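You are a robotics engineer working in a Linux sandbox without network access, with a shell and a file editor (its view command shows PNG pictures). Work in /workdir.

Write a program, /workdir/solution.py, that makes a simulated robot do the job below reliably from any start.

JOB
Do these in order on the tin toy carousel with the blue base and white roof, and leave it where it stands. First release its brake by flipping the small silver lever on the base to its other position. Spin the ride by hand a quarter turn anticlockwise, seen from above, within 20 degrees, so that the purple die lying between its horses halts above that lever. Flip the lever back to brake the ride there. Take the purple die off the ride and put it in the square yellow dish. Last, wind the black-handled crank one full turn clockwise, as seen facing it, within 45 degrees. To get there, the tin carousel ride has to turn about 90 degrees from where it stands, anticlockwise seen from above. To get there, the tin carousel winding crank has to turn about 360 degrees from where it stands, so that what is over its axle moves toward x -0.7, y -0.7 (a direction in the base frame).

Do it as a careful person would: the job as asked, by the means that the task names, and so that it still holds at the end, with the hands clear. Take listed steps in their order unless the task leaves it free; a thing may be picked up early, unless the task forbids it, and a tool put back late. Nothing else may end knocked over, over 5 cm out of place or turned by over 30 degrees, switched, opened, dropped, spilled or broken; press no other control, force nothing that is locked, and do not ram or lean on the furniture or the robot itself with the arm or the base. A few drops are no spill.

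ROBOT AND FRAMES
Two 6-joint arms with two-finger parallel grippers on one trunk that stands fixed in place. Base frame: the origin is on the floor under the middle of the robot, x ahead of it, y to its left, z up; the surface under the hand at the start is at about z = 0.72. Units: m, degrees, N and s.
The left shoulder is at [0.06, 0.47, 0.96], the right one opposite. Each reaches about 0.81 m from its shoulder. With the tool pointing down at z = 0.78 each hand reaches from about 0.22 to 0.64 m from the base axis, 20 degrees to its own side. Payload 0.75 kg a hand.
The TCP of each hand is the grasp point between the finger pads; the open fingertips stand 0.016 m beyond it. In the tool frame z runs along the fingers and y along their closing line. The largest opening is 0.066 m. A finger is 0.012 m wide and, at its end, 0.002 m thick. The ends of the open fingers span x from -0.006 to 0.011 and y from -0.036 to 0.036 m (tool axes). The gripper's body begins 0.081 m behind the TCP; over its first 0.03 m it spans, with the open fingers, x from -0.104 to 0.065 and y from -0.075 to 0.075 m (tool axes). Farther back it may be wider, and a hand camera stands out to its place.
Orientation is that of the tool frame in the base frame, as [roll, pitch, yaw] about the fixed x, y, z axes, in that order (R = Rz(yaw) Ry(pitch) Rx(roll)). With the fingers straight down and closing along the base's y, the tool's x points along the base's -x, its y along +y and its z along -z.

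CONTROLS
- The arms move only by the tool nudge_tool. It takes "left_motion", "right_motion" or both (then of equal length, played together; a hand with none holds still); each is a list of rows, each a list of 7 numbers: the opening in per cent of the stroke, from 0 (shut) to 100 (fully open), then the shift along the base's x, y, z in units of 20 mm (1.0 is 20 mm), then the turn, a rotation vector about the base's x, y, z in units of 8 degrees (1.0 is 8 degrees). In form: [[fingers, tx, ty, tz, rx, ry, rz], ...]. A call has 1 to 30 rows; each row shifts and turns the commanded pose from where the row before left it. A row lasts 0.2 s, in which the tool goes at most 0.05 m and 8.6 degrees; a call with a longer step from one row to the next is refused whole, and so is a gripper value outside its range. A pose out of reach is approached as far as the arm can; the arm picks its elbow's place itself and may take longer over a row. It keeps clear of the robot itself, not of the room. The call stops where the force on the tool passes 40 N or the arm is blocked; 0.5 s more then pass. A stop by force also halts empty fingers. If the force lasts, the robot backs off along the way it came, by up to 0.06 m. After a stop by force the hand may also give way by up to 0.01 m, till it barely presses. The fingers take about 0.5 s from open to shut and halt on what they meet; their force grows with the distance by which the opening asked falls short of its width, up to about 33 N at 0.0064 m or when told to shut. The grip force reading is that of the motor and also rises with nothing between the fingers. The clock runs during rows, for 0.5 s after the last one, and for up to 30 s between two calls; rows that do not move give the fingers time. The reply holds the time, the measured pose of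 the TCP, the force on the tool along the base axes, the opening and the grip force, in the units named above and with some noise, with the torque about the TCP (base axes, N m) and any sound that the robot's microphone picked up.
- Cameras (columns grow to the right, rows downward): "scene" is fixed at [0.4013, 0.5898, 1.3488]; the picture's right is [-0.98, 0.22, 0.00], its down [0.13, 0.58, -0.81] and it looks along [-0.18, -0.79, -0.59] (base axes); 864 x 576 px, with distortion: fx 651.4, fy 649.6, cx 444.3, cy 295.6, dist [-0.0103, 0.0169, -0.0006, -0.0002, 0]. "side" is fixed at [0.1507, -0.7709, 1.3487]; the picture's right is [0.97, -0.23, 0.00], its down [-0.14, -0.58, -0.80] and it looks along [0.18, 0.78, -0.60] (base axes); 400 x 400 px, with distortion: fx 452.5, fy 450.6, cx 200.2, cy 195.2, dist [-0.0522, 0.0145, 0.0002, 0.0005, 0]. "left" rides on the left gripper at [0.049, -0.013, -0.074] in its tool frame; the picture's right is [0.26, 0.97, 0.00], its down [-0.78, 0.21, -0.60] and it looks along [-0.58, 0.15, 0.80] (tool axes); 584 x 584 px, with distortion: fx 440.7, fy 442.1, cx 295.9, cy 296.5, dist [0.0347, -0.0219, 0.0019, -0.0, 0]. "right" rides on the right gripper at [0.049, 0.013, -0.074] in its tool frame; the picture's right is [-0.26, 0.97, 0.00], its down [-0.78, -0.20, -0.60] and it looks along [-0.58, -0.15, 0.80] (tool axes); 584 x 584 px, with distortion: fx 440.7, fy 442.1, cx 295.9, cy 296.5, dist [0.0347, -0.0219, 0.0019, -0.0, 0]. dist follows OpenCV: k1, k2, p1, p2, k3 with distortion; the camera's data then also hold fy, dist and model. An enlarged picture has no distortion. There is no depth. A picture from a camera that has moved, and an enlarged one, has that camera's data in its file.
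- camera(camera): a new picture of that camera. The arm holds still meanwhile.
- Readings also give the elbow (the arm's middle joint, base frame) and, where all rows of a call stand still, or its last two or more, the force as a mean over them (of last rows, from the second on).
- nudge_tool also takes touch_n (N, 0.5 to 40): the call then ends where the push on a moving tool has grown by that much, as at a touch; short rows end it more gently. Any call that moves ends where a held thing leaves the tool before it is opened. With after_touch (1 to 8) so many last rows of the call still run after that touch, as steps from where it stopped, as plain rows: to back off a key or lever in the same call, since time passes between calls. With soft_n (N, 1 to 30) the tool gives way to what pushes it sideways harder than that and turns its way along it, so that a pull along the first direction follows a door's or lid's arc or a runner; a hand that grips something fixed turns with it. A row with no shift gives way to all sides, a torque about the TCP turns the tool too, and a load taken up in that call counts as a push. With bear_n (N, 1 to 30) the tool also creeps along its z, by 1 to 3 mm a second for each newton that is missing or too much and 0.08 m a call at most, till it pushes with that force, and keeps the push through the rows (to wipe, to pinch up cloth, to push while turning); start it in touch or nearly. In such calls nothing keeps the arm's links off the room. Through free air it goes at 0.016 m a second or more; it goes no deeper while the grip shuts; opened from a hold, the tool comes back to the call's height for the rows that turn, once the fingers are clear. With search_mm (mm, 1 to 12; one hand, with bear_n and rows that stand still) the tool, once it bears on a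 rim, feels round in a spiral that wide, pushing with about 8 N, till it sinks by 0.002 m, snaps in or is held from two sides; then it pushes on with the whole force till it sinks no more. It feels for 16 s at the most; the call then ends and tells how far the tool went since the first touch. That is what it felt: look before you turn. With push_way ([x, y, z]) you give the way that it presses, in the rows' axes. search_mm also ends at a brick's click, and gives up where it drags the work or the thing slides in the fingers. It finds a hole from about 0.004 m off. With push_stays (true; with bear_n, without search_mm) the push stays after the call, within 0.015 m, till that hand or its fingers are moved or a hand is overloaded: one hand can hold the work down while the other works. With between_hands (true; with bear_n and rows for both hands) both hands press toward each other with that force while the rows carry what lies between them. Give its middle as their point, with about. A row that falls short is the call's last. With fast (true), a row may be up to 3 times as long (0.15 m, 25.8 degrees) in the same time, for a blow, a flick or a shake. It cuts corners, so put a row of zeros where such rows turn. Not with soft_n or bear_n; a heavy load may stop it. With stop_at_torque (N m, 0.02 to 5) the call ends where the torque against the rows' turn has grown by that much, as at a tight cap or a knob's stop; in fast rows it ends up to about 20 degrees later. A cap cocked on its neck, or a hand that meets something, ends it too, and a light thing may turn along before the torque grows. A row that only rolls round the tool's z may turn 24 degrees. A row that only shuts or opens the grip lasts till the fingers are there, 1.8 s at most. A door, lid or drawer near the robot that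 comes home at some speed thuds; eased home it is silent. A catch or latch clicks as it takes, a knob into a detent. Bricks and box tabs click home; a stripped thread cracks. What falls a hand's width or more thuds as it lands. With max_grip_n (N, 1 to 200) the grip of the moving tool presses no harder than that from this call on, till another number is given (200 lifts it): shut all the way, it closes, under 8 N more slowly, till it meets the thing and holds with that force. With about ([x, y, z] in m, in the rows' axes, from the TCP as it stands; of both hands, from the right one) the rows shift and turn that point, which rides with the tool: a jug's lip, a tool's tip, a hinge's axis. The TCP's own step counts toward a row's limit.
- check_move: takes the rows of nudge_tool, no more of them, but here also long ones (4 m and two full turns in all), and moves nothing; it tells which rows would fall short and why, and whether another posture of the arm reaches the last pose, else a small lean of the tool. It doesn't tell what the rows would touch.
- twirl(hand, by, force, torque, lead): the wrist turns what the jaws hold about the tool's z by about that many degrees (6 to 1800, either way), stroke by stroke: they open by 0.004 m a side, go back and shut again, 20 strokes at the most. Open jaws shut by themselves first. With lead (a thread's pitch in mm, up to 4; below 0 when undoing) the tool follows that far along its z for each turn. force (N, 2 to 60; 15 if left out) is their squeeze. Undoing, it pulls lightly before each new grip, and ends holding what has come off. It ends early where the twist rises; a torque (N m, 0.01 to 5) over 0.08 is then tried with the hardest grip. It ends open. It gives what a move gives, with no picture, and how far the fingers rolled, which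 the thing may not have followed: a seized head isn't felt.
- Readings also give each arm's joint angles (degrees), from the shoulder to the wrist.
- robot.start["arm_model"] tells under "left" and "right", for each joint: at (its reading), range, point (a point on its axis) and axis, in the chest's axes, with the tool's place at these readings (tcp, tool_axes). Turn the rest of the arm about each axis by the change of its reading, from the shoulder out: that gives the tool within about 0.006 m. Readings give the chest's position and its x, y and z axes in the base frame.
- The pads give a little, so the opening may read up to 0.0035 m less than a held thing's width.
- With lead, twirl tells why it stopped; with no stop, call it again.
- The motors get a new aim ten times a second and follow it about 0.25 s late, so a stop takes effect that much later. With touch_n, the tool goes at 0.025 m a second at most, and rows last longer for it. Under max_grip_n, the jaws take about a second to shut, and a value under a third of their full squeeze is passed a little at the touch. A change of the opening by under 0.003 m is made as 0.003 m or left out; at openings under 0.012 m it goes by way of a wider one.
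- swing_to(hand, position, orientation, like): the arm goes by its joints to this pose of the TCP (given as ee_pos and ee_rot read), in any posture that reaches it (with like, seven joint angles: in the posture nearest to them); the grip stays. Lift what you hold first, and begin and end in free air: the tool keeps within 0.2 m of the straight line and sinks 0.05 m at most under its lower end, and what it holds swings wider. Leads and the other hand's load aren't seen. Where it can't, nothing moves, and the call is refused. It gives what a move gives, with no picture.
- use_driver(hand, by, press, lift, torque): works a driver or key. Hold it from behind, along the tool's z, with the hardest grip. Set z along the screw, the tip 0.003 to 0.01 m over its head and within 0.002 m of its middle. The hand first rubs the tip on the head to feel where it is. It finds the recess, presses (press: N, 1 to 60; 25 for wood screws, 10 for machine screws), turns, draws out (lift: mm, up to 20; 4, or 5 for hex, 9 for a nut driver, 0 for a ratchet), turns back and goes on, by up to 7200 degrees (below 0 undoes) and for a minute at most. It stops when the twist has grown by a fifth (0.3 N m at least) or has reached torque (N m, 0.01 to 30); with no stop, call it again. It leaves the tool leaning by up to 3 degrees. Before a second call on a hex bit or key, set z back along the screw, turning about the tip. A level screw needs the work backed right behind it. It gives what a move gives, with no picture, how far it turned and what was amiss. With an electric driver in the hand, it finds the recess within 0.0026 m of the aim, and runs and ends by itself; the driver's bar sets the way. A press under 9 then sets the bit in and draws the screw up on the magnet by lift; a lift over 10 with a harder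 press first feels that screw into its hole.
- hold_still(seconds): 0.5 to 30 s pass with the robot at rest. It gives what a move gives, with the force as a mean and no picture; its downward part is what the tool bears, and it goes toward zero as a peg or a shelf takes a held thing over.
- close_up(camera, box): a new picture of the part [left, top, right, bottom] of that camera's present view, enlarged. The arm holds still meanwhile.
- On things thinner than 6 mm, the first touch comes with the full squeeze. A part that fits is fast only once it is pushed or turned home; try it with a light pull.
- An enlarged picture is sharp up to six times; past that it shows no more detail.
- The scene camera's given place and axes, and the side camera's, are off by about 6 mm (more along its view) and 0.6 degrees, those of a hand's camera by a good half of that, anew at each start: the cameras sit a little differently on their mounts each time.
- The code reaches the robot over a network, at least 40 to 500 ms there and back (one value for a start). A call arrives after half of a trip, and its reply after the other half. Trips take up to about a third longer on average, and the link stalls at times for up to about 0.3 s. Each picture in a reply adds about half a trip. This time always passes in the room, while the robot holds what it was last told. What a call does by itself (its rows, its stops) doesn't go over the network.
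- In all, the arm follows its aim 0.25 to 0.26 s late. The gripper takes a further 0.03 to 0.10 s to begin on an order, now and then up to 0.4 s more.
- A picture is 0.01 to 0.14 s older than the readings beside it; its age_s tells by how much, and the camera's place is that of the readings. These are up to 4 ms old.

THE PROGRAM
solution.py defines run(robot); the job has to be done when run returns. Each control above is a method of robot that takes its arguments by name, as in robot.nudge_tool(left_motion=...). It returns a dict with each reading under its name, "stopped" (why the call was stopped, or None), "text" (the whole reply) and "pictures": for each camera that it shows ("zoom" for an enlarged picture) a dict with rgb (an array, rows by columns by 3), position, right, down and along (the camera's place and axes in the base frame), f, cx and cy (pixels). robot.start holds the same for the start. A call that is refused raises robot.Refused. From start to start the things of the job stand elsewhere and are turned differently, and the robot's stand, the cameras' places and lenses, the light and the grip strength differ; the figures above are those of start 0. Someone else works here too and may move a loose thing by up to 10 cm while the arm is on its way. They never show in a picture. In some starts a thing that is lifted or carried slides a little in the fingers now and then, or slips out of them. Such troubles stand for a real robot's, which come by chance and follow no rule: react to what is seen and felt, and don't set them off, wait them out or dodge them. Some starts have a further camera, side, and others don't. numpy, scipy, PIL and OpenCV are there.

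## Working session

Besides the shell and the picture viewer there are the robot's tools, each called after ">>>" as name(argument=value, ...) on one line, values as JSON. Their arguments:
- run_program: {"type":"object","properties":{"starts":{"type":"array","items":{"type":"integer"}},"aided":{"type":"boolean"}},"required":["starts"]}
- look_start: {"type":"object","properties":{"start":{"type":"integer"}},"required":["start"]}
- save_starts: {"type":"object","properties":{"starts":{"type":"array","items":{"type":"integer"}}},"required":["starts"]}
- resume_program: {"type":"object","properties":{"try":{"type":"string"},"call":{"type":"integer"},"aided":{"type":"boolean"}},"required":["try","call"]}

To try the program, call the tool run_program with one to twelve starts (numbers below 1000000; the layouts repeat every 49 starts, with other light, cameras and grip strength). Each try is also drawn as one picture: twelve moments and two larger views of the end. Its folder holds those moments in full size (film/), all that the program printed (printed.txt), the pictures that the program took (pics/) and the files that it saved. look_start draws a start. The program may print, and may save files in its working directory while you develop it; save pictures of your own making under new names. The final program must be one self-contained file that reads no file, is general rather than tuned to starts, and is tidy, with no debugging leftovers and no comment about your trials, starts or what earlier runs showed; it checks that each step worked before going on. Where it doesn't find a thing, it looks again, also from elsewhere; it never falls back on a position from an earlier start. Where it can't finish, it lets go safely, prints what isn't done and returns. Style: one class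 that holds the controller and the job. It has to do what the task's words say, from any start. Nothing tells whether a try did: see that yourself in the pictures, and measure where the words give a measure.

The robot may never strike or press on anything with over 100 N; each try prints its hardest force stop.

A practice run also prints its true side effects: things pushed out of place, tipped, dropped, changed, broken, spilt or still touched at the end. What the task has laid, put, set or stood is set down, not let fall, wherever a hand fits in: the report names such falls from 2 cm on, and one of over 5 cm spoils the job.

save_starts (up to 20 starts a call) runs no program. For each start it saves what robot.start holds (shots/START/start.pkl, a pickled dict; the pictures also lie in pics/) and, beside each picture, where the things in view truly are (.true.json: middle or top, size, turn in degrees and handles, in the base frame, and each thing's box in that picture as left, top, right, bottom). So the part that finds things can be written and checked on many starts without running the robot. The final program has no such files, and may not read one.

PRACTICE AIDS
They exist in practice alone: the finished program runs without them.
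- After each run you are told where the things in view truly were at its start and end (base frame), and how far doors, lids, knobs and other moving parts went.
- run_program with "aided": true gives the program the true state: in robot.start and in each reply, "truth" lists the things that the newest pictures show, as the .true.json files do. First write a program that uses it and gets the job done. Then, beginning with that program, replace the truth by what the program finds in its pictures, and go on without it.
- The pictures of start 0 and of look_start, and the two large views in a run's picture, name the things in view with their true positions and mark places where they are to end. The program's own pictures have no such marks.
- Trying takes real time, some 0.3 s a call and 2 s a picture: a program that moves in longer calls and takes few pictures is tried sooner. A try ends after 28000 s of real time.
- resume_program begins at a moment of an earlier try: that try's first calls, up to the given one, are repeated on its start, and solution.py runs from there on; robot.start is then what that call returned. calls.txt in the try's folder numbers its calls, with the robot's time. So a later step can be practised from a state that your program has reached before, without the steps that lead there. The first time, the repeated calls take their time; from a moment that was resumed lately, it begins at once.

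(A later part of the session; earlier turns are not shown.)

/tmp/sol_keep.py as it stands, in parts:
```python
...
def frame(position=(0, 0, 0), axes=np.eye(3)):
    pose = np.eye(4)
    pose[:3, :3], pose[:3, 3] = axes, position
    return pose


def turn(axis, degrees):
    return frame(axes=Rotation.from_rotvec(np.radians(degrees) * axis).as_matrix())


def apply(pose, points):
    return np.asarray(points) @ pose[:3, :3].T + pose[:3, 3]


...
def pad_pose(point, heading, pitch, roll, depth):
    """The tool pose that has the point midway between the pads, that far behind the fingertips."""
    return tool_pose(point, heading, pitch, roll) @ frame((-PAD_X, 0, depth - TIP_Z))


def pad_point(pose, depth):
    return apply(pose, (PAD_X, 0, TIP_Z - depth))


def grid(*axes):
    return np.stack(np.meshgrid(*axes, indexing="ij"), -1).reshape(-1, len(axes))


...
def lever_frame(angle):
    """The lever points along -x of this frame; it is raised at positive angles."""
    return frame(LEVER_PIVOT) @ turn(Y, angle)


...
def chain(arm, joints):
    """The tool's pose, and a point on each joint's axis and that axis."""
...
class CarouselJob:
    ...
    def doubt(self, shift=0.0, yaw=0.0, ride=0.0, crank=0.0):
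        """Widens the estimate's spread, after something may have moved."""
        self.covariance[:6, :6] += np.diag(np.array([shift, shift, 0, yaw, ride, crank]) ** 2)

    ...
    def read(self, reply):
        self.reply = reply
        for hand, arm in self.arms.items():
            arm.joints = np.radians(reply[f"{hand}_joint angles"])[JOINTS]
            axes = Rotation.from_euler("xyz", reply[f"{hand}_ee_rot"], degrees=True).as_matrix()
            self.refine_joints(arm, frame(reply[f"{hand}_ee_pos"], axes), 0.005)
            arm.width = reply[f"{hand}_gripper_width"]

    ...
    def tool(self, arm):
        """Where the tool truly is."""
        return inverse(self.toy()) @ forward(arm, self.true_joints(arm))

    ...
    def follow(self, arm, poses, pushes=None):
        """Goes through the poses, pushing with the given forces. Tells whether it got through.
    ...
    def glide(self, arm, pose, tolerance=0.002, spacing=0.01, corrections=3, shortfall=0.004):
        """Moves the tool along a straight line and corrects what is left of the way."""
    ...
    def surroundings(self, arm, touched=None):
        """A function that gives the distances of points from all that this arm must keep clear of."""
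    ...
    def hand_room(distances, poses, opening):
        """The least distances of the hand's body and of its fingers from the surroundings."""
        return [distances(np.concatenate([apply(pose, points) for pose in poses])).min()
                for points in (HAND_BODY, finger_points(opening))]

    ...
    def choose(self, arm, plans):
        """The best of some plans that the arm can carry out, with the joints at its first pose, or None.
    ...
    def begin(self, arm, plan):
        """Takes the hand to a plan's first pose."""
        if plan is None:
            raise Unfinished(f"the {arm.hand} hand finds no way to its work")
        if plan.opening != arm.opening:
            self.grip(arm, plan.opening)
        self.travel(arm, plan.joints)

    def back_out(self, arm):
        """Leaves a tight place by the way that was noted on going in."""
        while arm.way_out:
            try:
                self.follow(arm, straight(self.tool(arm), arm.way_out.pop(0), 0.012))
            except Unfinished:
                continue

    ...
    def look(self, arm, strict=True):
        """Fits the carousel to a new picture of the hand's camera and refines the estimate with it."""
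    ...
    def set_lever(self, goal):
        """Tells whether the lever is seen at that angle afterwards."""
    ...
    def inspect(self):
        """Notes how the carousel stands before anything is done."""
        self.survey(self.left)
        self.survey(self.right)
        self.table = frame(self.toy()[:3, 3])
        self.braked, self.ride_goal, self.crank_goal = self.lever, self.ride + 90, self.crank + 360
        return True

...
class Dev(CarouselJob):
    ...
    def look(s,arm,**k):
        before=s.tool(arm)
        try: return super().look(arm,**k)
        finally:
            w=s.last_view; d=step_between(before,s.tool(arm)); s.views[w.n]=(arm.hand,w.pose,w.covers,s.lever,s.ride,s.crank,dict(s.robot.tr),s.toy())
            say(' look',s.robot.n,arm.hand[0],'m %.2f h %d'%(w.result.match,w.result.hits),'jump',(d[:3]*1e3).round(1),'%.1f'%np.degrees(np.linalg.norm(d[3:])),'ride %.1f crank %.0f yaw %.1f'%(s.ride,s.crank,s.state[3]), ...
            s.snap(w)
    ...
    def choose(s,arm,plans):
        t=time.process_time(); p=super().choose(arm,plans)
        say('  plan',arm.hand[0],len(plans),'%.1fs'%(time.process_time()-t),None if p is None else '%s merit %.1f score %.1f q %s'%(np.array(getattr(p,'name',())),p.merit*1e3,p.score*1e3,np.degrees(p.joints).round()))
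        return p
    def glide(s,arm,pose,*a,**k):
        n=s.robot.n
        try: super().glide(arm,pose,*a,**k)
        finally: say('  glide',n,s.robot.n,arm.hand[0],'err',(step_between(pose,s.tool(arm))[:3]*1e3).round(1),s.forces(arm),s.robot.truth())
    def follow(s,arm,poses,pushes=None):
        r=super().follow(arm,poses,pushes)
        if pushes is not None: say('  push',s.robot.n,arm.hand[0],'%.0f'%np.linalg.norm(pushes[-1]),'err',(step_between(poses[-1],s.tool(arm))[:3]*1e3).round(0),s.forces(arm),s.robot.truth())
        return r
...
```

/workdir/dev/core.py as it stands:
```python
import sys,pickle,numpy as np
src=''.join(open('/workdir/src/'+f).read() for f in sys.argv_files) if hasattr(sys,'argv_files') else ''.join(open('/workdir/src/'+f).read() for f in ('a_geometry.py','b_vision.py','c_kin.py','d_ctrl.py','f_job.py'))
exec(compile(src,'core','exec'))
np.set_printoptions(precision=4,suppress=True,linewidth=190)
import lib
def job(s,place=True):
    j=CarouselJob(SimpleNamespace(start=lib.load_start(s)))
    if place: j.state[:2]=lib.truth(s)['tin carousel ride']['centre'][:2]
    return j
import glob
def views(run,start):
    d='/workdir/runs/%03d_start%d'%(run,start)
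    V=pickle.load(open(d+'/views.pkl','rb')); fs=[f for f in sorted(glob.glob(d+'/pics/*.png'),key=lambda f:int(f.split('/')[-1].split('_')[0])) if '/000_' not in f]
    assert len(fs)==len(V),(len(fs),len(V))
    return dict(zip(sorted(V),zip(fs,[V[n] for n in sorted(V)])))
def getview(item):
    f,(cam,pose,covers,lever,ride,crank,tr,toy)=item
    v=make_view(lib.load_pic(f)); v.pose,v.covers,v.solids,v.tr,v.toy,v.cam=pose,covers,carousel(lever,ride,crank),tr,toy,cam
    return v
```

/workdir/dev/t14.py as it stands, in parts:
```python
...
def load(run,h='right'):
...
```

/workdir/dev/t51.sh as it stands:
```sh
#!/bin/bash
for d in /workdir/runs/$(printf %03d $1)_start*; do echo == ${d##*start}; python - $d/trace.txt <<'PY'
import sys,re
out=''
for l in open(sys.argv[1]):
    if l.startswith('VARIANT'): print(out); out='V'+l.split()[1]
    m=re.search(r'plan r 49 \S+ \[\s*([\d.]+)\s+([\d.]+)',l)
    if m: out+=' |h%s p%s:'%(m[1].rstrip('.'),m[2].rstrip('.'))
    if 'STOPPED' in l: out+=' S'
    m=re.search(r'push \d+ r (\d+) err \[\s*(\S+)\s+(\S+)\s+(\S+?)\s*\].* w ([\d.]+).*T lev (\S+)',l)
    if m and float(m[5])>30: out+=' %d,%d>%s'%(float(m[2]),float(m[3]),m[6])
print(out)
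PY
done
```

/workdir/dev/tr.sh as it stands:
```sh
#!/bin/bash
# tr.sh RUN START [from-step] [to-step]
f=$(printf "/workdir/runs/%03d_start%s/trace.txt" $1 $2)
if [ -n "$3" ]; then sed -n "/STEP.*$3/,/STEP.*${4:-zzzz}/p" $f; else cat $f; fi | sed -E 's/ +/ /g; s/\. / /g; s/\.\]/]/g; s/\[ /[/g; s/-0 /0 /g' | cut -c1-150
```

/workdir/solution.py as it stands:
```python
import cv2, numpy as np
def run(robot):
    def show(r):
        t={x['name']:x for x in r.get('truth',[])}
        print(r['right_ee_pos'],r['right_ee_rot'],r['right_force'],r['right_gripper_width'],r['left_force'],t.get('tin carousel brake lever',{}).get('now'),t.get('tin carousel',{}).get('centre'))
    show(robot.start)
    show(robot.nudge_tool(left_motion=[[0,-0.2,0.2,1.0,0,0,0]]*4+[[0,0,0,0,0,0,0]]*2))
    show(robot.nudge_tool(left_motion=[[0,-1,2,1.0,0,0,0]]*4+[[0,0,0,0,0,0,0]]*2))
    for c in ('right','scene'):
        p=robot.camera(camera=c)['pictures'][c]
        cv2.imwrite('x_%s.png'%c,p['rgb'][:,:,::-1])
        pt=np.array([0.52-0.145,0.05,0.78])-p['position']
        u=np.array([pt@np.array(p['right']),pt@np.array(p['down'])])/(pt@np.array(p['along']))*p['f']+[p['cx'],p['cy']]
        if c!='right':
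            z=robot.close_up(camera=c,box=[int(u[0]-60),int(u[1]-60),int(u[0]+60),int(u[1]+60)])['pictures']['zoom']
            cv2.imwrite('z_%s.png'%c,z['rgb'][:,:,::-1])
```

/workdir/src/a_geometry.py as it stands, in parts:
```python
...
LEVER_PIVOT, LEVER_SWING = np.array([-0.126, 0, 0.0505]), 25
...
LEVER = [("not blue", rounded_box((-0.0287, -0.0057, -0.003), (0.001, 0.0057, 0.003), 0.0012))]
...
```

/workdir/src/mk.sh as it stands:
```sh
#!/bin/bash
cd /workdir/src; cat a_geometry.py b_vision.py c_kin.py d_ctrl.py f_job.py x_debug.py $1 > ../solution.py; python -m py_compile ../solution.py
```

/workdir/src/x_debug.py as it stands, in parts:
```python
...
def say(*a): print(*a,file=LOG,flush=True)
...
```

>>> resume_program(try="031_start184", call=43, aided=true)

```text
start 184: the program ran to its end; ended at 61 s after 5 calls; force stops 0; side effects: carousel brake is still touched; picture: runs/035_start184/film.png
truly, at the start (base frame, m): tin carousel brake lever middle [0.38, 0.051, 0.763], turned to -0.0 degrees (shut 0.0, open 50.0); tin carousel ride middle [0.52, 0.05, 0.95], turned to -0.0 degrees (shut 0.0, open 360.0); game die middle [0.503, 0.08, 0.843], turned -42.0 degrees; finished badge dish middle [0.548, -0.294, 0.732], turned 129.0 degrees; tin carousel winding crank middle [0.404, 0.166, 0.744], turned to 0.0 degrees (shut 0.0, open 360.0); tin carousel middle [0.52, 0.05, 0.773], turned -135.0 degrees
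truly, at the end (base frame, m): tin carousel brake lever middle [0.379, 0.052, 0.766], turned to 8.4 degrees (shut 0.0, open 50.0); tin carousel ride middle [0.52, 0.05, 0.95], turned to 0.0 degrees (shut 0.0, open 360.0); game die middle [0.503, 0.08, 0.843], turned -43.0 degrees; finished badge dish middle [0.548, -0.294, 0.732], turned 129.0 degrees; tin carousel winding crank middle [0.404, 0.167, 0.744], turned to -0.0 degrees (shut 0.0, open 360.0); tin carousel middle [0.52, 0.05, 0.773], turned -135.0 degrees; toy car middle [0.78, -0.005, 0.835], turned 4.0 degrees; toy truck middle [0.78, 0.12, 0.837], turned 8.0 degrees
truly, parts that move: tin carousel brake lever turns from 0 (shut) to 50 (open) degrees: -0 at the start, -0 to 8.4 on the way, 8.4 at the end; tin carousel ride turns from 0 (shut) to 360 (open) degrees: -0 at the start, -0 to -0 on the way, 0 at the end; tin carousel winding crank turns from 0 (shut) to 360 (open) degrees: 0 at the start, 0 to 0 on the way, -0 at the end
[0.3863, 0.0516, 0.7868] [118.2, 20.3, 147.5] [9.0, 10.4, -30.3] 0.0413 [3.0, -3.7, 29.8] 7.4 [0.52, 0.05, 0.773]
[0.3853, 0.0523, 0.7873] [118.1, 20.4, 147.6] [9.4, 11.2, -29.8] 0.0406 [11.3, -7.2, -9.5] 8.2 [0.52, 0.05, 0.773]
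[0.3852, 0.0525, 0.7874] [118.1, 20.4, 147.6] [7.8, 11.8, -29.7] 0.0406 [13.8, -2.9, -3.6] 8.4 [0.52, 0.05, 0.773]
```

```bash
cd /workdir/dev; cat > t52.py <<'EOF'
from core import *
run,start,a,b=map(int,sys.argv[1:5])
L=pickle.load(open('/workdir/runs/%03d_start%d/log.pkl'%(run,start),'rb'))
j=job(5,False); arm=j.right
np.set_printoptions(precision=1,suppress=True,linewidth=190,floatmode='fixed')
for n in range(a,b+1):
    k,kw,r=L[n-1]
    if 'right_joint angles' not in r: continue
    j.read(r); tool,pts,ax=chain(arm,arm.joints)
    J=np.c_[np.cross(ax,tool[:3,3]-pts),ax]
    F=np.array(r.get('right_mean force',r['right_force'])); tau=-J@np.r_[F,r['right_ft_torque']]
    t={x['name']:x for x in r.get('truth',[])}.get('tin carousel brake lever',{}).get('now')
    print(n,'q',np.degrees(arm.joints),'tau',tau,'F',F.round(),'w %.1f'%(arm.width*1e3),t,'S' if r['stopped'] else '')
print(np.round(J[:,:3]*100).T)
EOF
python t52.py 31 184 33 49
```

```text
34 q [  62.1   44.2  102.7 -155.1   31.4 -127.2] tau [ 0.0  2.3 -1.4 -0.1 -0.0  0.0] F [-5.0 -9.0  8.0] w 40.0 -0.0 
36 q [  61.2   49.7   94.1 -154.4   28.4 -128.7] tau [-0.2  1.9 -2.0 -0.1 -0.4  0.0] F [ -8.0 -12.0   7.0] w 40.0 -0.0 
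37 q [  61.9   48.6   95.1 -152.8   28.8 -130.1] tau [ 0.1 -4.0  0.9  0.2  0.8  0.0] F [  8.0  12.0 -11.0] w 40.0 -0.0 
38 q [  62.0   48.4   95.2 -152.7   28.9 -130.5] tau [ 0.6 -6.2 -0.2  0.0  1.4  0.0] F [  9.0  12.0 -14.0] w 40.3 0.5 
39 q [  62.3   48.3   95.4 -151.4   29.4 -131.1] tau [ 1.3 -7.9 -0.9 -0.1  2.0  0.1] F [ 11.0  13.0 -17.0] w 40.6 1.8 
40 q [  62.3   48.0   95.6 -151.6   29.4 -131.0] tau [  1.7 -10.1  -2.4  -0.2   2.3   0.1] F [ 10.0  11.0 -20.0] w 41.0 5.9 
41 q [  62.4   48.0   95.7 -151.1   29.6 -131.3] tau [  1.5 -11.8  -3.4  -0.3   3.1   0.1] F [ 11.0  11.0 -23.0] w 41.0 6.6 
42 q [  62.4   48.0   95.6 -150.8   29.5 -131.7] tau [  1.1 -14.5  -6.3  -0.5   3.6   0.1] F [  6.0   6.0 -26.0] w 40.6 7.0 
43 q [  62.4   48.0   95.6 -151.1   29.6 -131.4] tau [  0.8 -16.0  -6.1  -0.5   4.2   0.0] F [  9.0  11.0 -30.0] w 41.3 7.4 
44 q [  62.5   47.9   95.7 -151.1   30.0 -130.9] tau [  1.3 -17.3  -7.9  -0.7   4.8   0.1] F [  7.0   7.0 -30.0] w 41.0 11.9 
45 q [  62.7   47.9   95.6 -150.9   30.4 -131.3] tau [  0.9 -20.3  -8.7  -0.7   5.6   0.1] F [  9.0  11.0 -36.0] w 40.6 15.0 
46 q [  62.8   47.9   95.5 -150.6   30.7 -131.8] tau [  0.8 -21.2  -9.0  -0.8   5.2  -0.0] F [  8.0  11.0 -39.0] w 40.0 20.3 S
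47 q [  62.9   47.5   94.5 -149.2   29.8 -132.6] tau [ -0.5 -23.1 -11.1  -0.8   5.9   0.1] F [  4.0   8.0 -40.0] w 40.6 50.0 S
48 q [  62.9   45.5   97.1 -150.9   29.1 -132.0] tau [-0.5 -5.4  0.2  0.1  1.0 -0.1] F [  6.0  12.0 -13.0] w 40.0 50.0 
49 q [  64.2   38.3  106.5 -151.0   31.3 -130.5] tau [-0.2 -4.1  0.9  0.3  1.2  0.1] F [ 7.0 12.0 -9.0] w 40.0 50.0 
[[-50.0  -6.0 -14.0   6.0  10.0   0.0]
 [ 30.0 -12.0 -30.0  -8.0   2.0  -0.0]
 [  0.0 -58.0 -35.0  -3.0  17.0  -0.0]]
```

```bash
cd /workdir; for e in 4 5 6 7 8 9; do k=$(sed -n '6,8p' src/e$e.py | tail -1 | cut -c1-70); echo "e$e: $(grep -lF -- "$k" runs/00*/solution.py runs/01*/solution.py 2>/dev/null | sed 's/runs.//; s/.solution.py//' | tr '\n' ' ' | cut -c1-150)"; done; for e in 5 6 7; do echo --- $e; sed -n '4,40p' src/e$e.py | cut -c1-190; done
```

```text
e4: 007_start0 009_start0 
e5: 008_start0 
e6: 007_start0 009_start0 
e7: 011_start0 
e8: 012_start0 
e9: 013_start0 014_start0 015_start0 
--- 5
    for a in (L,R): j.sync(a,j.PARK)
    SA=[70,30,95,-60,60,110]
    j.swing(R,j.ik(R,j.at([-.26,0,.34],0,65,180),SA),j.ik(R,j.at([-.21,0,.15],0,48,180),SA))
    q0=R.joints.copy(); f=open('servo.txt','w')
    def p(tag): print('%-6s'%tag,'cmd',np.degrees(R.command-q0).round(2),'q',np.degrees(R.joints-q0).round(2),R.force,j.reply['right_ft_torque'],file=f)
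    def hold(n):
        for i in range(n): j.read(j.robot.hold_still(seconds=.5)); p('hold')
    p('0'); hold(5)
    for i in range(3): j.send(R,[],pause=2); p('zero')
    for k in range(6):
        for d in (.5,.5,1,-.5,-.5,-1,-1,1) if k in(1,2) else (.3,.3,.6,-.3,-.3,-.6):
            j.send(R,[R.command+np.radians(d)*np.eye(6)[k]]); p('j%d'%k)
        hold(1)
    f.close()
--- 6
    for a in (L,R): j.sync(a,j.PARK)
    SA=[70,30,95,-60,60,110]
    j.swing(R,j.ik(R,j.at([-.26,0,.34],0,65,180),SA),j.ik(R,j.at([-.25,0,.22],0,52,180),SA)); j.look(R)
    R.opening=.03
    def hold(angle,back=0): return j.at(apply(lever_frame(angle),[-.024,0,0]),0,44,180)@frame([-.004,0,-.010-back])
    def ang():
        p=apply(inverse(j.toy())@j.tool(R),[.004,0,.010])-LEVER_PIVOT; return np.degrees(np.arctan2(p[2],-p[0])),np.hypot(p[0],p[2]),p[1]
    for sg in (1,-1):
        T=hold(-25*sg,.035); print(j.glide(R,T)); j.show(R,'pre',T); j.look(R)
        T=hold(-25*sg); print(j.glide(R,T,.005)); j.show(R,'at',T)
        j.grip(R,0,max_grip_n=8); j.show(R,'shut',T); print(j.reply['right_grip_force'])
        for k in range(0,9):
            a=np.clip(ang()[0]+sg*10,-25,25)
            j.follow(R,[solve(R,hold(a),j.true_joints(R))],pushes=[(j.toy()@lever_frame(a))[:3,2]*sg*k*2]); j.show(R,'F%d'%(2*k),T); print(np.round(ang(),4)); j.peek('right')
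            if abs(j.robot.tr['tin carousel brake lever']['now']-25-25*sg)<5: break
        j.follow(R,[j.true_joints(R)],pushes=[np.zeros(3)]); j.grip(R,.03); j.show(R,'open',T)
        j.lever=25*sg
    T=hold(25,.05); print(j.glide(R,T)); j.show(R,'back',T); j.look(R)
--- 7
    for a in (L,R): j.sync(a,j.PARK)
    W=.022; R.opening=W
    def hook(angle,side,back=0): # side -1: lower pad under the lever, 0 centred, 1: upper pad on top
        T=j.at(apply(lever_frame(angle),[-.023,0,0]),50,30,-90); up=np.sign(T[2,1])
        return T@frame([-.003,-up*side*(W/2-.006),-.003-back])
    T=frame([0,0,.06])@hook(-25,0,.1)
    q=[q for q in postures(R,T) if q[4]>0][0]
    q1=q.copy(); q1[1]-=.4
    j.swing(R,q1,q); j.show(R,'view',T); j.look(R)
    for sg in (1,-1):
        T=hook(-25*sg,0,.045 if sg>0 else 0); print(j.glide(R,T)); j.show(R,'pre',T); j.look(R)
        T=hook(-25*sg,0); print(j.glide(R,T,.005)); j.show(R,'at',T); j.look(R)
        j.zoom('scene',apply(j.toy(),LEVER_PIVOT),.1)
        z0=hook(0,-sg)[2,3]
        for k in range(0,13):
            now=np.degrees(np.arcsin(np.clip((j.tool(R)[2,3]-z0)/.023,-1,1)))
            a=np.clip(now+sg*8,-25,25); T=hook(a,-sg)
            j.follow(R,[solve(R,T,j.true_joints(R))],pushes=[(j.toy()@lever_frame(a))[:3,2]*sg*k*2]); j.show(R,'F%d'%(2*k),T); print('    ',round(now,1),j.robot.truth())
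            if abs(j.robot.tr['tin carousel brake lever']['now']-25-25*sg)<8: break
        j.follow(R,[j.true_joints(R)],pushes=[np.zeros(3)]); j.show(R,'rest',T)
        j.lever=25*sg
    j.glide(R,hook(-25,0))
    T=hook(-25,0,.06); print(j.glide(R,T)); j.show(R,'back',T); j.look(R)
```

```bash
cd /workdir/runs; cut -c1-200 009_start0/printed.txt | sed -E 's/ +/ /g' | head -60; echo; sed -n 1,22p 008_start0/servo.txt | sed -E 's/ +/ /g' | cut -c1-140 | tail -12
```

```text
look 5 r match 0.81 hits 299 jump [ -1.7 -10.8 -3.7] [ 0.6 3.7 -1.5] ride 0.0 TRUE lever -0.0 ride 0.0 crank -0.0 c [0.52, 0.0] die [0.524, 0.049, 0.843]
True
pre 9 r p [-177.2 -0.7 73.1] err [ 0.1 -0.7 -0.9] lag [ 0.2 -2.8 -0.1 -0.1 0.2 -0.1] F [ 3.7 13.9 -8.3] w 0.03 q [ 75. 48. 81. -63. 54. 113.]
look 10 r match 0.68 hits 140 jump [ 0.4 0.1 -1.3] [-0. -0.1 -0.2] ride 0.1 TRUE lever -0.0 ride 0.0 crank -0.0 c [0.52, 0.0] die [0.524, 0.049, 0.843]
True
at 14 r p [-153. -0.3 49.9] err [-0.8 -0.3 0.2] lag [-0.3 -0.5 0.3 -0.3 0.1 0.2] F [0.8 4.4 3.7] w 0.03 q [ 72. 52. 79. -64. 51. 112.]
shut 15 r p [-152.4 -0.1 50.3] err [-0.2 -0.1 0.6] lag [-0.3 -0.5 0.2 0. 0.2 0.4] F [0.4 2.2 3. ] w 0.012 q [ 72. 52. 79. -65. 51. 112.]
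5.5
F0 16 r p [-154. -1.9 50.8] err [-1.8 -1.8 1.1] lag [ 0.2 -2.9 -0. -0.1 0.2 0.1] F [ 10.3 19.8 -13.8] w 0.012 q [ 72. 51. 79. -64. 51. 111.]
[-20.9933 0.0253 -0.0019]
 TRUE lever 1.7 ride -0.2 crank 0.0 c [0.519, -0.001] die [0.523, 0.048, 0.843]
F2 18 r p [-154.3 -1.8 51.2] err [-2.1 -1.8 1.5] lag [ 0.2 -3.4 -0.5 -0.5 0.2 0.1] F [ 4.4 4.8 -12.9] w 0.012 q [ 72. 51. 79. -64. 51. 112.]
[-19.9387 0.0254 -0.0018]
 TRUE lever 2.2 ride -0.2 crank 0.0 c [0.519, -0.001] die [0.523, 0.048, 0.843]
F4 20 r p [-154.3 -1.7 51.7] err [-2.1 -1.7 2. ] lag [ 0.2 -3.8 -0.7 -0.5 0.3 0.1] F [ 3.2 2.2 -14.6] w 0.012 q [ 72. 51. 79. -64. 51. 111.]
[-18.8793 0.0252 -0.0018]
 TRUE lever 2.3 ride -0.2 crank 0.0 c [0.519, -0.001] die [0.523, 0.048, 0.843]
F6 22 r p [-153.2 3.8 68.3] err [-1. 3.8 18.6] lag [ 0.2 -2.6 -0.9 -0.3 0.2 0.4] F [-0.1 0.7 -6.9] w 0.0067 q [ 72. 50. 79. -64. 52. 111.]
[20.5665 0.0242 0.004 ]
 TRUE lever 0.2 ride -0.2 crank 0.0 c [0.519, 0.0] die [0.523, 0.049, 0.843]
 STOPPED 24 stopped in row 1 (right hand): the held thing left the tool; the commanded pose is now the measured one
F8 24 r p [-152.7 4.9 70. ] err [-0.5 4.9 20.4] lag [0. 0. 0. 0. 0. 0.] F [ 0.5 -2.8 1.4] w 0.0 q [ 72. 49. 79. -64. 52. 112.]
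[24.8313 0.0245 0.0052]
 TRUE lever 0.2 ride -0.2 crank 0.0 c [0.519, 0.0] die [0.523, 0.049, 0.843]
F10 26 r p [-140.8 6.9 100.2] err [11.4 6.8 50.6] lag [-0.2 -2.1 0.3 -0.3 0.1 0.5] F [-0.3 -2. -8.2] w 0.0 q [ 71. 47. 78. -63. 53. 109.]
[75.911 0.0418 0.0073]
 TRUE lever 0.2 ride -0.2 crank 0.0 c [0.519, 0.0] die [0.523, 0.049, 0.843]
F12 28 r p [-140.7 7. 100.5] err [11.5 6.9 50.8] lag [-0. -0.4 0. -0.3 -0.2 0.5] F [ -3.2 -13.1 1.1] w 0.0 q [ 71. 47. 78. -63. 53. 110.]
[76.1956 0.042 0.0074]
 TRUE lever 0.2 ride -0.2 crank 0.0 c [0.519, 0.0] die [0.523, 0.049, 0.843]
F14 30 r p [-140.7 7.1 100.5] err [11.5 7. 50.8] lag [-0.2 -0.8 -0.2 -0.4 -0.1 0.4] F [-3.8 -7.9 -1.8] w 0.0 q [ 71. 47. 78. -63. 53. 110.]
[76.2038 0.042 0.0075]
 TRUE lever 0.2 ride -0.2 crank 0.0 c [0.519, 0.0] die [0.523, 0.049, 0.843]
F16 32 r p [-139.7 8.3 102.1] err [12.6 8.2 52.4] lag [-0.3 -1.1 -0.3 -0.4 0.1 0.4] F [-3. -3.2 -3.2] w 0.0 q [ 71. 47. 78. -63. 52. 110.]
[78.072 0.0434 0.0088]
 TRUE lever 0.2 ride -0.2 crank 0.0 c [0.519, 0.0] die [0.523, 0.049, 0.843]
open 35 r p [-139.3 9.3 103.3] err [13. 9.2 53.6] lag [-0.3 -1.2 0.2 -0.3 -0.1 0.3] F [-2.7 -7.3 -1.7] w 0.03 q [ 71. 47. 77. -63. 53. 110.]
True
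pre 39 r p [-176.8 -0.8 94.2] err [ 0.6 -0.8 -0. ] lag [-0.1 -1.6 0.4 -0.1 -0.1 0.4] F [ 3.9 19.4 -7.1] w 0.03 q [ 75. 45. 82. -61. 55. 110.]
look 40 r match 0.69 hits 141 jump [0.1 0.1 1.4] [0.3 0. 0. ] ride -0.2 TRUE lever 0.1 ride -0.2 crank 0.0 c [0.519, 0.0] die [0.523, 0.049, 0.843]
True
at 41 r p [-151.9 -0.7 70.3] err [ 0.2 -0.7 0.3] lag [-0.2 0.4 -0.1 -0.4 -0.3 0. ] F [ -7.4 -14.4 6.1] w 0.03 q [ 72. 49. 79. -63. 52. 110.]
shut 42 r p [-151.1 0.7 70.7] err [1. 0.7 0.7] lag [-0.1 0.4 0. -0.1 0. 0. ] F [-3. -7.8 4.8] w 0.0 q [ 72. 49. 79. -63. 52. 110.]
0.0
F0 43 r p [-153.5 1. 68.7] err [-1.4 1. -1.2] lag [ 0.1 0.6 0.4 -0.2 0. 0.1] F [ 0.1 -1.1 4.5] w 0.0 q [ 72. 49. 79. -63. 52. 110.]
[21.0716 0.0248 0.001 ]
 TRUE lever 0.1 ride -0.2 crank 0.0 c [0.519, 0.0] die [0.523, 0.049, 0.843]
open 46 r p [-154.4 0.4 68.5] err [-2.2 0.4 -1.5] lag [ 0.1 0.4 0.3 -0.5 -0. 0.6] F [-1.7 -8.1 4.5] w 0.03 q [ 72. 49. 79. -63. 52. 110.]
True
back 48 r p [-188.3 0.2 105.2] err [-0.2 0.2 0.5] lag [ 0.1 -1.8 0.9 -0.5 -0.3 0.8] F [ 5.1 16.7 -6.8] w 0.03 q [ 76. 44. 82. -61. 56. 109.]
look 49 r match 0.69 hits 148 jump [ 0.9 -0.1 0.4] [0.1 0.1 0.1] ride 1.0 TRUE lever 0.1 ride -0.2 crank 0.0 c [0.519, 0.0] die [0.523, 0.049, 0.843]

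j0 cmd [ 0.67 0.09 -0.67 -0.2 0.33 -0.17] q [ 0.39 0.25 -0.03 -0.18 0.04 0.08] [-0.6 -2.9 3.6] [-0.11, -0.15, -0.11]
j0 cmd [ 1.27 0.09 -0.67 -0.2 0.33 -0.17] q [ 1.14 0.31 -0.02 -0.08 0.07 -0.04] [ -2. -11.1 3.2] [0.12, -0.09, 0.08]
j0 cmd [ 0.97 0.09 -0.67 -0.2 0.33 -0.17] q [ 1.15 0.33 -0.05 -0.07 0.12 -0.13] [-1.4 -5.7 3.3] [-0.14, -0.13, -0.11]
j0 cmd [ 0.67 0.09 -0.67 -0.2 0.33 -0.17] q [ 0.78 0.41 -0.19 0.34 0.29 -0.52] [ -3.8 -13.9 2.1] [0.22, -0.01, 0.25]
j0 cmd [ 0.07 0.09 -0.67 -0.2 0.33 -0.17] q [ 0.24 0.39 -0.14 -0.03 0.27 -0.25] [-2. -3.7 2.9] [-0.15, 0.05, -0.21]
hold cmd [ 0.07 0.09 -0.67 -0.2 0.33 -0.17] q [ 0.24 0.39 -0.14 -0.03 0.27 -0.25] [-1.6 -4.1 3.5] [-0.15, 0.04, -0.22]
j1 cmd [ 0.07 0.59 -0.67 -0.2 0.33 -0.17] q [ 0.12 0.34 -0.04 -0.11 0.02 -0.19] [-1.1 1.9 5. ] [-0.32, -0.17, -0.19]
j1 cmd [ 0.07 1.09 -0.67 -0.2 0.33 -0.17] q [ 0.1 1.12 -0.08 -0. 0.06 -0.25] [-1.8 -2.2 3.4] [-0.29, -0.09, -0.24]
j1 cmd [ 0.07 2.09 -0.67 -0.2 0.33 -0.17] q [ 0.01 1.98 -0.12 0.06 0.05 -0.38] [-0.8 -1.6 4.8] [-0.12, -0.11, -0.01]
j1 cmd [ 0.07 1.59 -0.67 -0.2 0.33 -0.17] q [ 0.03 1.95 0.01 -0.24 -0.03 -0.2 ] [-1.6 -4.1 1.8] [0.19, -0.04, 0.25]
j1 cmd [ 0.07 1.09 -0.67 -0.2 0.33 -0.17] q [ 0.03 2. -0.1 -0.19 0.11 -0.27] [-1.3 -6.4 0.5] [0.19, 0.18, 0.11]
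j1 cmd [ 0.07 0.09 -0.67 -0.2 0.33 -0.17] q [ 0.04 2. -0.08 0.03 0.1 -0.46] [ 0.4 2.5 -4.3] [-0.22, -0.07, -0.16]
```

```bash
cd /workdir/src; cat > e22.py <<'EOF'
def exp(j):
    def lever_plan(goal, heading, pitch):
        lifts = goal > 0
        opening, aside, end = (0.04, 0.02, (-0.0275, -0.005)) if lifts else (0.0, 0.007, (-0.025, 0))
        roll = -90 - np.degrees(np.arctan(np.sin(np.radians(pitch)) / np.tan(np.radians(heading))))
        TW,SL,IN={7:(14,0,0.002),8:(14,0.005,0.004),9:(-6,0,0.002)}[j.variant] if lifts else (0,0,0)
        def pose(angle, gap=0.0, back=0.0, share=0.0):
            point = apply(lever_frame(angle), (*end, -np.sign(goal) * (0.0025 + gap))) + (IN - SL*share) * X
            pad=pad_pose(point, heading, pitch, roll, 0.012)
            n=pad[:3,1]*np.sign(pad[2,1])
            return frame(point)@turn(n,TW*share)@frame(-point)@pad @ frame((0, aside, -back))
        poses = [frame(0.04 * Z) @ pose(-goal, 0.006, 0.08), pose(-goal, 0.006, 0.035), pose(-goal, 0.006),
                 pose(goal, share=1)]
        return SimpleNamespace(opening=opening, pose=pose, poses=poses)
    def flip_lever(goal):
        self=j
        arm, way = self.right, np.sign(goal)
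        distances, plans = self.surroundings(arm, LEVER), []
        for heading, pitch in grid(range(30, 65, 5), range(23, 42, 3)):
            plan = lever_plan(goal, heading, pitch)
            body, tips = self.hand_room(distances, plan.poses, plan.opening)
            slant = -plan.poses[2][:3, 2] @ lever_frame(-LEVER_SWING)[:3, 2]
            plan.merit = min(body, 0.016) + min(tips, 0.008) - 0.025 * slant
            plan.name = (heading, pitch, body, tips)  # DEV
            plans.append(plan)
        plan = self.choose(arm, plans)
        self.begin(arm, plan)
        self.look(arm)
        arm.way_out = plan.poses[1::-1]
        self.glide(arm, plan.poses[1], 0.003)
        self.look(arm, strict=False)
        self.glide(arm, plan.poses[2], spacing=0.006)
        for push in range(2, 24, 2):
            angle = np.degrees(np.arcsin(np.clip((pad_point(self.tool(arm),0.012) - pad_point(plan.pose(0),0.012))[2] / 0.025, -1, 1)))
            if angle * way > 15 or "click" in self.reply.get("heard", ""):
                break
            angle = np.clip(angle + 10 * way, -20, 20)
            normal = way * lever_frame(min(angle * way, 0) * way)[:3, 2]
            share=np.clip((push-4)/12,0,1)
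            self.follow(arm, [plan.pose(angle, share=share)], [push * normal])
        self.lever = goal
        arm.way_out = [plan.pose(goal, 0.007, 0, share), plan.pose(goal, 0.007, 0.04, share), plan.poses[0]]
        self.back_out(arm)
        self.doubt(0.003, 1.5)
    j.flip_lever=flip_lever
    j.inspect()
    for j.variant in (7,8,9):
        say('VARIANT',j.variant)
        j.set_lever(25); j.set_lever(-25)
EOF
./mk.sh e22.py
```

```text
(no output)
```

>>> run_program(starts=[184,152], aided=true)

```text
start 184: the program ran to its end; ended at 318 s after 211 calls; force stops 3, the hardest at 40 N; side effects: none; picture: runs/036_start184/film.png
truly, at the start (base frame, m): tin carousel brake lever middle [0.38, 0.051, 0.763], turned to -0.0 degrees (shut 0.0, open 50.0); tin carousel ride middle [0.52, 0.05, 0.95], turned to -0.0 degrees (shut 0.0, open 360.0); game die middle [0.503, 0.08, 0.843], turned -42.0 degrees; finished badge dish middle [0.548, -0.294, 0.732], turned 129.0 degrees; tin carousel winding crank middle [0.404, 0.166, 0.744], turned to 0.0 degrees (shut 0.0, open 360.0); tin carousel middle [0.52, 0.05, 0.773], turned -135.0 degrees
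truly, at the end (base frame, m): tin carousel brake lever middle [0.38, 0.054, 0.763], turned to -0.0 degrees (shut 0.0, open 50.0); tin carousel ride middle [0.52, 0.051, 0.95], turned to -0.1 degrees (shut 0.0, open 360.0); game die middle [0.503, 0.081, 0.843], turned -43.0 degrees; finished badge dish middle [0.548, -0.294, 0.732], turned 129.0 degrees; tin carousel winding crank middle [0.405, 0.168, 0.744], turned to 0.0 degrees (shut 0.0, open 360.0); tin carousel middle [0.52, 0.051, 0.773], turned -136.0 degrees
truly, parts that move: tin carousel brake lever turns from 0 (shut) to 50 (open) degrees: -0 at the start, -0 to 50 on the way, -0 at the end; tin carousel ride turns from 0 (shut) to 360 (open) degrees: -0 at the start, -0.1 to -0 on the way, -0.1 at the end; tin carousel winding crank turns from 0 (shut) to 360 (open) degrees: 0 at the start, 0 to 0 on the way, 0 at the end
cpu 32

start 152: the program ran to its end; ended at 254 s after 189 calls; force stops 15, the hardest at 40 N; side effects: none; picture: runs/036_start152/film.png
truly, at the start (base frame, m): tin carousel brake lever middle [0.43, 0.101, 0.763], turned to -0.0 degrees (shut 0.0, open 50.0); tin carousel ride middle [0.57, 0.1, 0.95], turned to 0.0 degrees (shut 0.0, open 360.0); game die middle [0.552, 0.152, 0.843], turned 170.0 degrees; finished badge dish middle [0.457, -0.269, 0.732], turned 174.0 degrees; tin carousel winding crank middle [0.454, 0.216, 0.744], turned to -0.0 degrees (shut 0.0, open 360.0); tin carousel middle [0.57, 0.1, 0.773], turned -135.0 degrees
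truly, at the end (base frame, m): tin carousel brake lever middle [0.431, 0.099, 0.763], turned to -0.0 degrees (shut 0.0, open 50.0); tin carousel ride middle [0.571, 0.1, 0.95], turned to -0.1 degrees (shut 0.0, open 360.0); game die middle [0.553, 0.151, 0.843], turned 171.0 degrees; finished badge dish middle [0.457, -0.269, 0.732], turned 174.0 degrees; tin carousel winding crank middle [0.454, 0.214, 0.744], turned to 0.0 degrees (shut 0.0, open 360.0); tin carousel middle [0.571, 0.1, 0.773], turned -134.0 degrees
truly, parts that move: tin carousel brake lever turns from 0 (shut) to 50 (open) degrees: -0 at the start, -0 to 50 on the way, -0 at the end; tin carousel ride turns from 0 (shut) to 360 (open) degrees: 0 at the start, -0.1 to 0 on the way, -0.1 at the end; tin carousel winding crank turns from 0 (shut) to 360 (open) degrees: -0 at the start, -0 to -0 on the way, 0 at the end
cpu 21
```

```bash
cd /workdir/dev; ./t51.sh 36
```

```text
== 152

V7 |h30 p26: 1,-1>1 2,-2>2 S 2,-2>1 2,0>0 S 0,2>1 S -2,5>1 S -4,7>1 S -9,11>0 S -8,12>1 S -9,12>2 S -11,16>0
V8 |h30 p26: -2,0>0 -1,0>1 -1,0>2 S 0,0>1 2,1>0 S 2,3>1 S 0,5>1 S -1,7>1 S -2,7>1 S -2,7>1 S -3,8>2
V9 |h35 p29: -1,1>2 -1,0>2 -1,0>5 2,4>50 |h35 p26:
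== 184

V7 |h50 p23: 0,0>-0 0,0>1 1,1>2 0,1>3 1,2>3 0,2>3 0,2>3 0,2>3 0,2>3 0,3>5 S 0,4>9 |h60 p26:
V8 |h55 p23: 0,-1>0 0,-1>2 1,-1>3 1,0>6 2,0>8 2,0>13 4,4>23 S 5,3>23 S 2,8>50 |h60 p26:
V9 |h55 p29: -2,-1>0 -1,-1>1 0,0>2 0,1>9 2,4>50 |h60 p26:
```

```bash
cd /workdir/dev; ./tr.sh 36 152 | grep -E 'VARIANT|push [0-9]+ r' | awk '{print $1,$2}' | tr '\n' ' '; echo; ./tr.sh 36 184 | grep -E 'VARIANT|push [0-9]+ r' | awk '{print $1,$2}' | tr '\n' ' '
```

```text
VARIANT 7 push 40 push 41 push 42 push 43 push 44 push 45 push 46 push 47 push 48 push 49 push 50 VARIANT 8 push 93 push 94 push 95 push 96 push 97 push 98 push 99 push 100 push 101 push 102 push 103 VARIANT 9 push 149 push 150 push 151 push 152 push 177 push 178 
VARIANT 7 push 37 push 38 push 39 push 40 push 41 push 42 push 43 push 44 push 45 push 46 push 47 push 75 push 76 push 77 VARIANT 8 push 106 push 107 push 108 push 109 push 110 push 111 push 112 push 113 push 114 push 137 push 138 VARIANT 9 push 170 push 171 push 172 push 173 push 174 push 199 push 200 push 201 
```

```bash
cd /workdir/dev; python t52.py 36 152 39 46 | head -8| sed -E 's/ +/ /g'; python t52.py 36 152 148 152| sed -E 's/ +/ /g';  python t52.py 36 184 36 47 | head -12 | sed -E 's/ +/ /g'; python t52.py 36 184 169 174 | head -6| sed -E 's/ +/ /g'
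```

```text
39 q [ 67.3 64.0 63.1 78.6 -32.1 -9.7] tau [ 0.7 3.0 -0.9 -0.3 1.4 -0.1] F [ -7.0 -14.0 9.0] w 40.0 -0.0 
40 q [ 67.5 62.7 64.1 80.3 -32.3 -11.1] tau [-1.3 -6.7 -0.6 0.1 -2.7 0.1] F [ 9.0 17.0 -15.0] w 40.3 1.4 
41 q [ 67.6 62.5 64.3 80.8 -32.7 -11.5] tau [-1.4 -9.3 -1.3 -0.2 -2.9 0.0] F [ 11.0 22.0 -20.0] w 40.7 2.0 
42 q [ 66.9 61.6 65.5 79.9 -29.9 -10.9] tau [ -2.3 -11.2 -1.5 -0.1 -3.8 0.1] F [ 13.0 27.0 -24.0] w 40.7 1.4 S
43 q [ 66.4 61.5 65.4 80.8 -27.5 -13.1] tau [ -1.1 -16.9 -6.5 -1.3 -3.0 -0.1] F [ 8.0 17.0 -30.0] w 40.3 0.3 
44 q [ 66.1 61.5 65.3 80.3 -26.0 -12.6] tau [ 0.6 -0.4 0.2 -0.0 -0.3 -0.0] F [ 2.0 2.0 -1.0] w 40.3 1.0 S
45 q [ 65.3 61.1 65.4 81.5 -22.3 -13.9] tau [ -1.1 -17.2 -5.4 -0.9 -3.4 -0.2] F [ 13.0 24.0 -32.0] w 40.7 0.7 S
46 q [ 64.9 60.9 65.7 81.2 -20.1 -14.0] tau [ 0.1 -0.6 0.4 -0.1 -0.5 -0.1] F [ 3.0 4.0 -2.0] w 40.3 0.7 S
148 q [ 65.2 61.6 66.2 76.2 -25.2 -8.3] tau [ 0.5 3.5 -0.8 -0.2 1.4 -0.0] F [ -8.0 -14.0 10.0] w 40.0 0.0 
149 q [ 65.7 60.5 67.4 77.0 -25.3 -8.9] tau [-0.4 -7.3 -0.9 -0.0 -2.0 0.1] F [ 10.0 16.0 -16.0] w 40.3 1.5 
150 q [ 65.8 60.3 67.3 78.5 -25.7 -9.9] tau [ 0.2 -9.4 -2.0 -0.2 -2.2 0.1] F [ 11.0 16.0 -19.0] w 40.7 2.1 
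151 q [ 66.1 60.3 67.4 77.8 -26.7 -8.6] tau [ 0.2 -10.3 -4.6 -0.9 -1.9 -0.1] F [ 5.0 6.0 -17.0] w 41.8 5.4 
152 q [ 66.5 60.1 66.2 78.5 -28.3 -9.6] tau [ 1.0 -10.8 -7.0 -1.5 -1.1 -0.1] F [ -1.0 -4.0 -15.0] w 41.4 50.0 
[[-59.0 -7.0 -11.0 -0.0 -14.0 0.0]
 [ 36.0 -15.0 -24.0 -6.0 12.0 -0.0]
 [ 0.0 -68.0 -39.0 -7.0 -8.0 -0.0]]
36 q [ 61.9 51.2 96.3 22.8 -34.1 58.5] tau [-0.0 2.1 -1.8 -0.1 0.7 0.0] F [ -7.0 -12.0 7.0] w 40.0 -0.0 
37 q [ 62.2 50.1 97.2 22.6 -34.0 58.7] tau [-0.0 -4.5 0.5 0.2 -0.8 0.0] F [ 6.0 10.0 -12.0] w 40.0 -0.0 
38 q [ 62.2 49.9 97.3 22.6 -33.7 58.4] tau [-0.1 -6.7 -1.1 0.0 -1.8 0.0] F [ 6.0 10.0 -14.0] w 40.3 0.6 
39 q [ 61.2 49.6 97.4 17.5 -32.5 62.5] tau [-0.6 -8.9 -2.1 -0.1 -2.0 -0.1] F [ 5.0 10.0 -19.0] w 40.6 1.5 
40 q [ 60.3 49.2 97.5 12.7 -31.1 65.8] tau [ -0.1 -10.9 -3.1 -0.2 -2.5 -0.1] F [ 6.0 11.0 -22.0] w 41.0 2.6 
41 q [ 59.2 49.0 97.5 6.8 -30.2 70.1] tau [ 0.2 -12.7 -4.9 -0.2 -3.1 -0.1] F [ 5.0 7.0 -24.0] w 41.0 3.0 
42 q [ 58.1 48.9 97.4 0.1 -29.5 75.3] tau [ 0.5 -15.0 -6.9 -0.1 -3.8 -0.0] F [ 4.0 5.0 -27.0] w 40.6 3.1 
43 q [ 57.0 48.8 97.3 -6.4 -29.0 80.7] tau [ 1.0 -17.2 -8.5 -0.0 -4.5 -0.0] F [ 4.0 3.0 -30.0] w 40.6 2.9 
44 q [ 56.0 48.8 96.8 -12.6 -28.6 85.5] tau [ 1.3 -18.2 -9.5 0.1 -4.9 0.0] F [ 3.0 1.0 -32.0] w 41.0 2.9 
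45 q [ 56.0 48.8 96.8 -12.4 -28.7 85.3] tau [ 2.6 -20.3 -9.7 -0.0 -5.6 0.1] F [ 8.0 4.0 -36.0] w 41.0 3.0 
46 q [ 56.0 48.8 96.7 -13.1 -28.6 85.8] tau [ 2.0 -21.4 -11.0 0.0 -6.1 -0.0] F [ 5.0 3.0 -37.0] w 41.3 5.3 
47 q [ 56.2 48.8 96.7 -12.2 -28.7 85.5] tau [ 2.4 -21.9 -10.2 -0.1 -5.8 -0.0] F [ 8.0 5.0 -39.0] w 40.6 9.2 S
169 q [ 60.2 49.4 94.5 15.8 -23.9 60.9] tau [-0.1 1.6 -2.0 -0.2 0.2 -0.1] F [ -8.0 -11.0 6.0] w 40.0 -0.0 
170 q [ 60.6 48.0 95.9 15.8 -23.8 60.9] tau [ 0.2 -4.3 0.7 0.0 -0.4 -0.0] F [ 7.0 11.0 -11.0] w 40.0 0.0 
171 q [ 60.8 48.1 95.7 17.2 -23.6 60.0] tau [ 0.9 -8.3 -6.0 -0.3 -2.2 0.1] F [ -2.0 -6.0 -12.0] w 40.6 0.6 
172 q [ 61.1 48.0 95.5 19.7 -23.4 57.7] tau [ 1.2 -9.5 -7.6 -0.5 -3.2 0.0] F [ -3.0 -8.0 -12.0] w 41.3 1.8 
173 q [ 61.6 48.0 95.5 22.4 -24.7 55.5] tau [ 0.8 -9.5 -4.0 -0.2 -2.7 0.1] F [ 5.0 6.0 -17.0] w 41.3 9.1 
174 q [ 62.1 47.1 95.5 24.8 -25.5 54.1] tau [ 0.2 -10.9 -3.9 -0.3 -2.8 -0.1] F [ 6.0 9.0 -20.0] w 41.0 50.0 
```

```bash
cd /workdir/src; sed -i 's/{7:(14,0,0.002),8:(14,0.005,0.004),9:(-6,0,0.002)}/{9:(-6,0,0.002),10:(-14,0,0.002),11:(-10,0.005,0.004)}/; s/in (7,8,9)/in (9,10,11)/' e22.py; ./mk.sh e22.py
```

```text
(no output)
```

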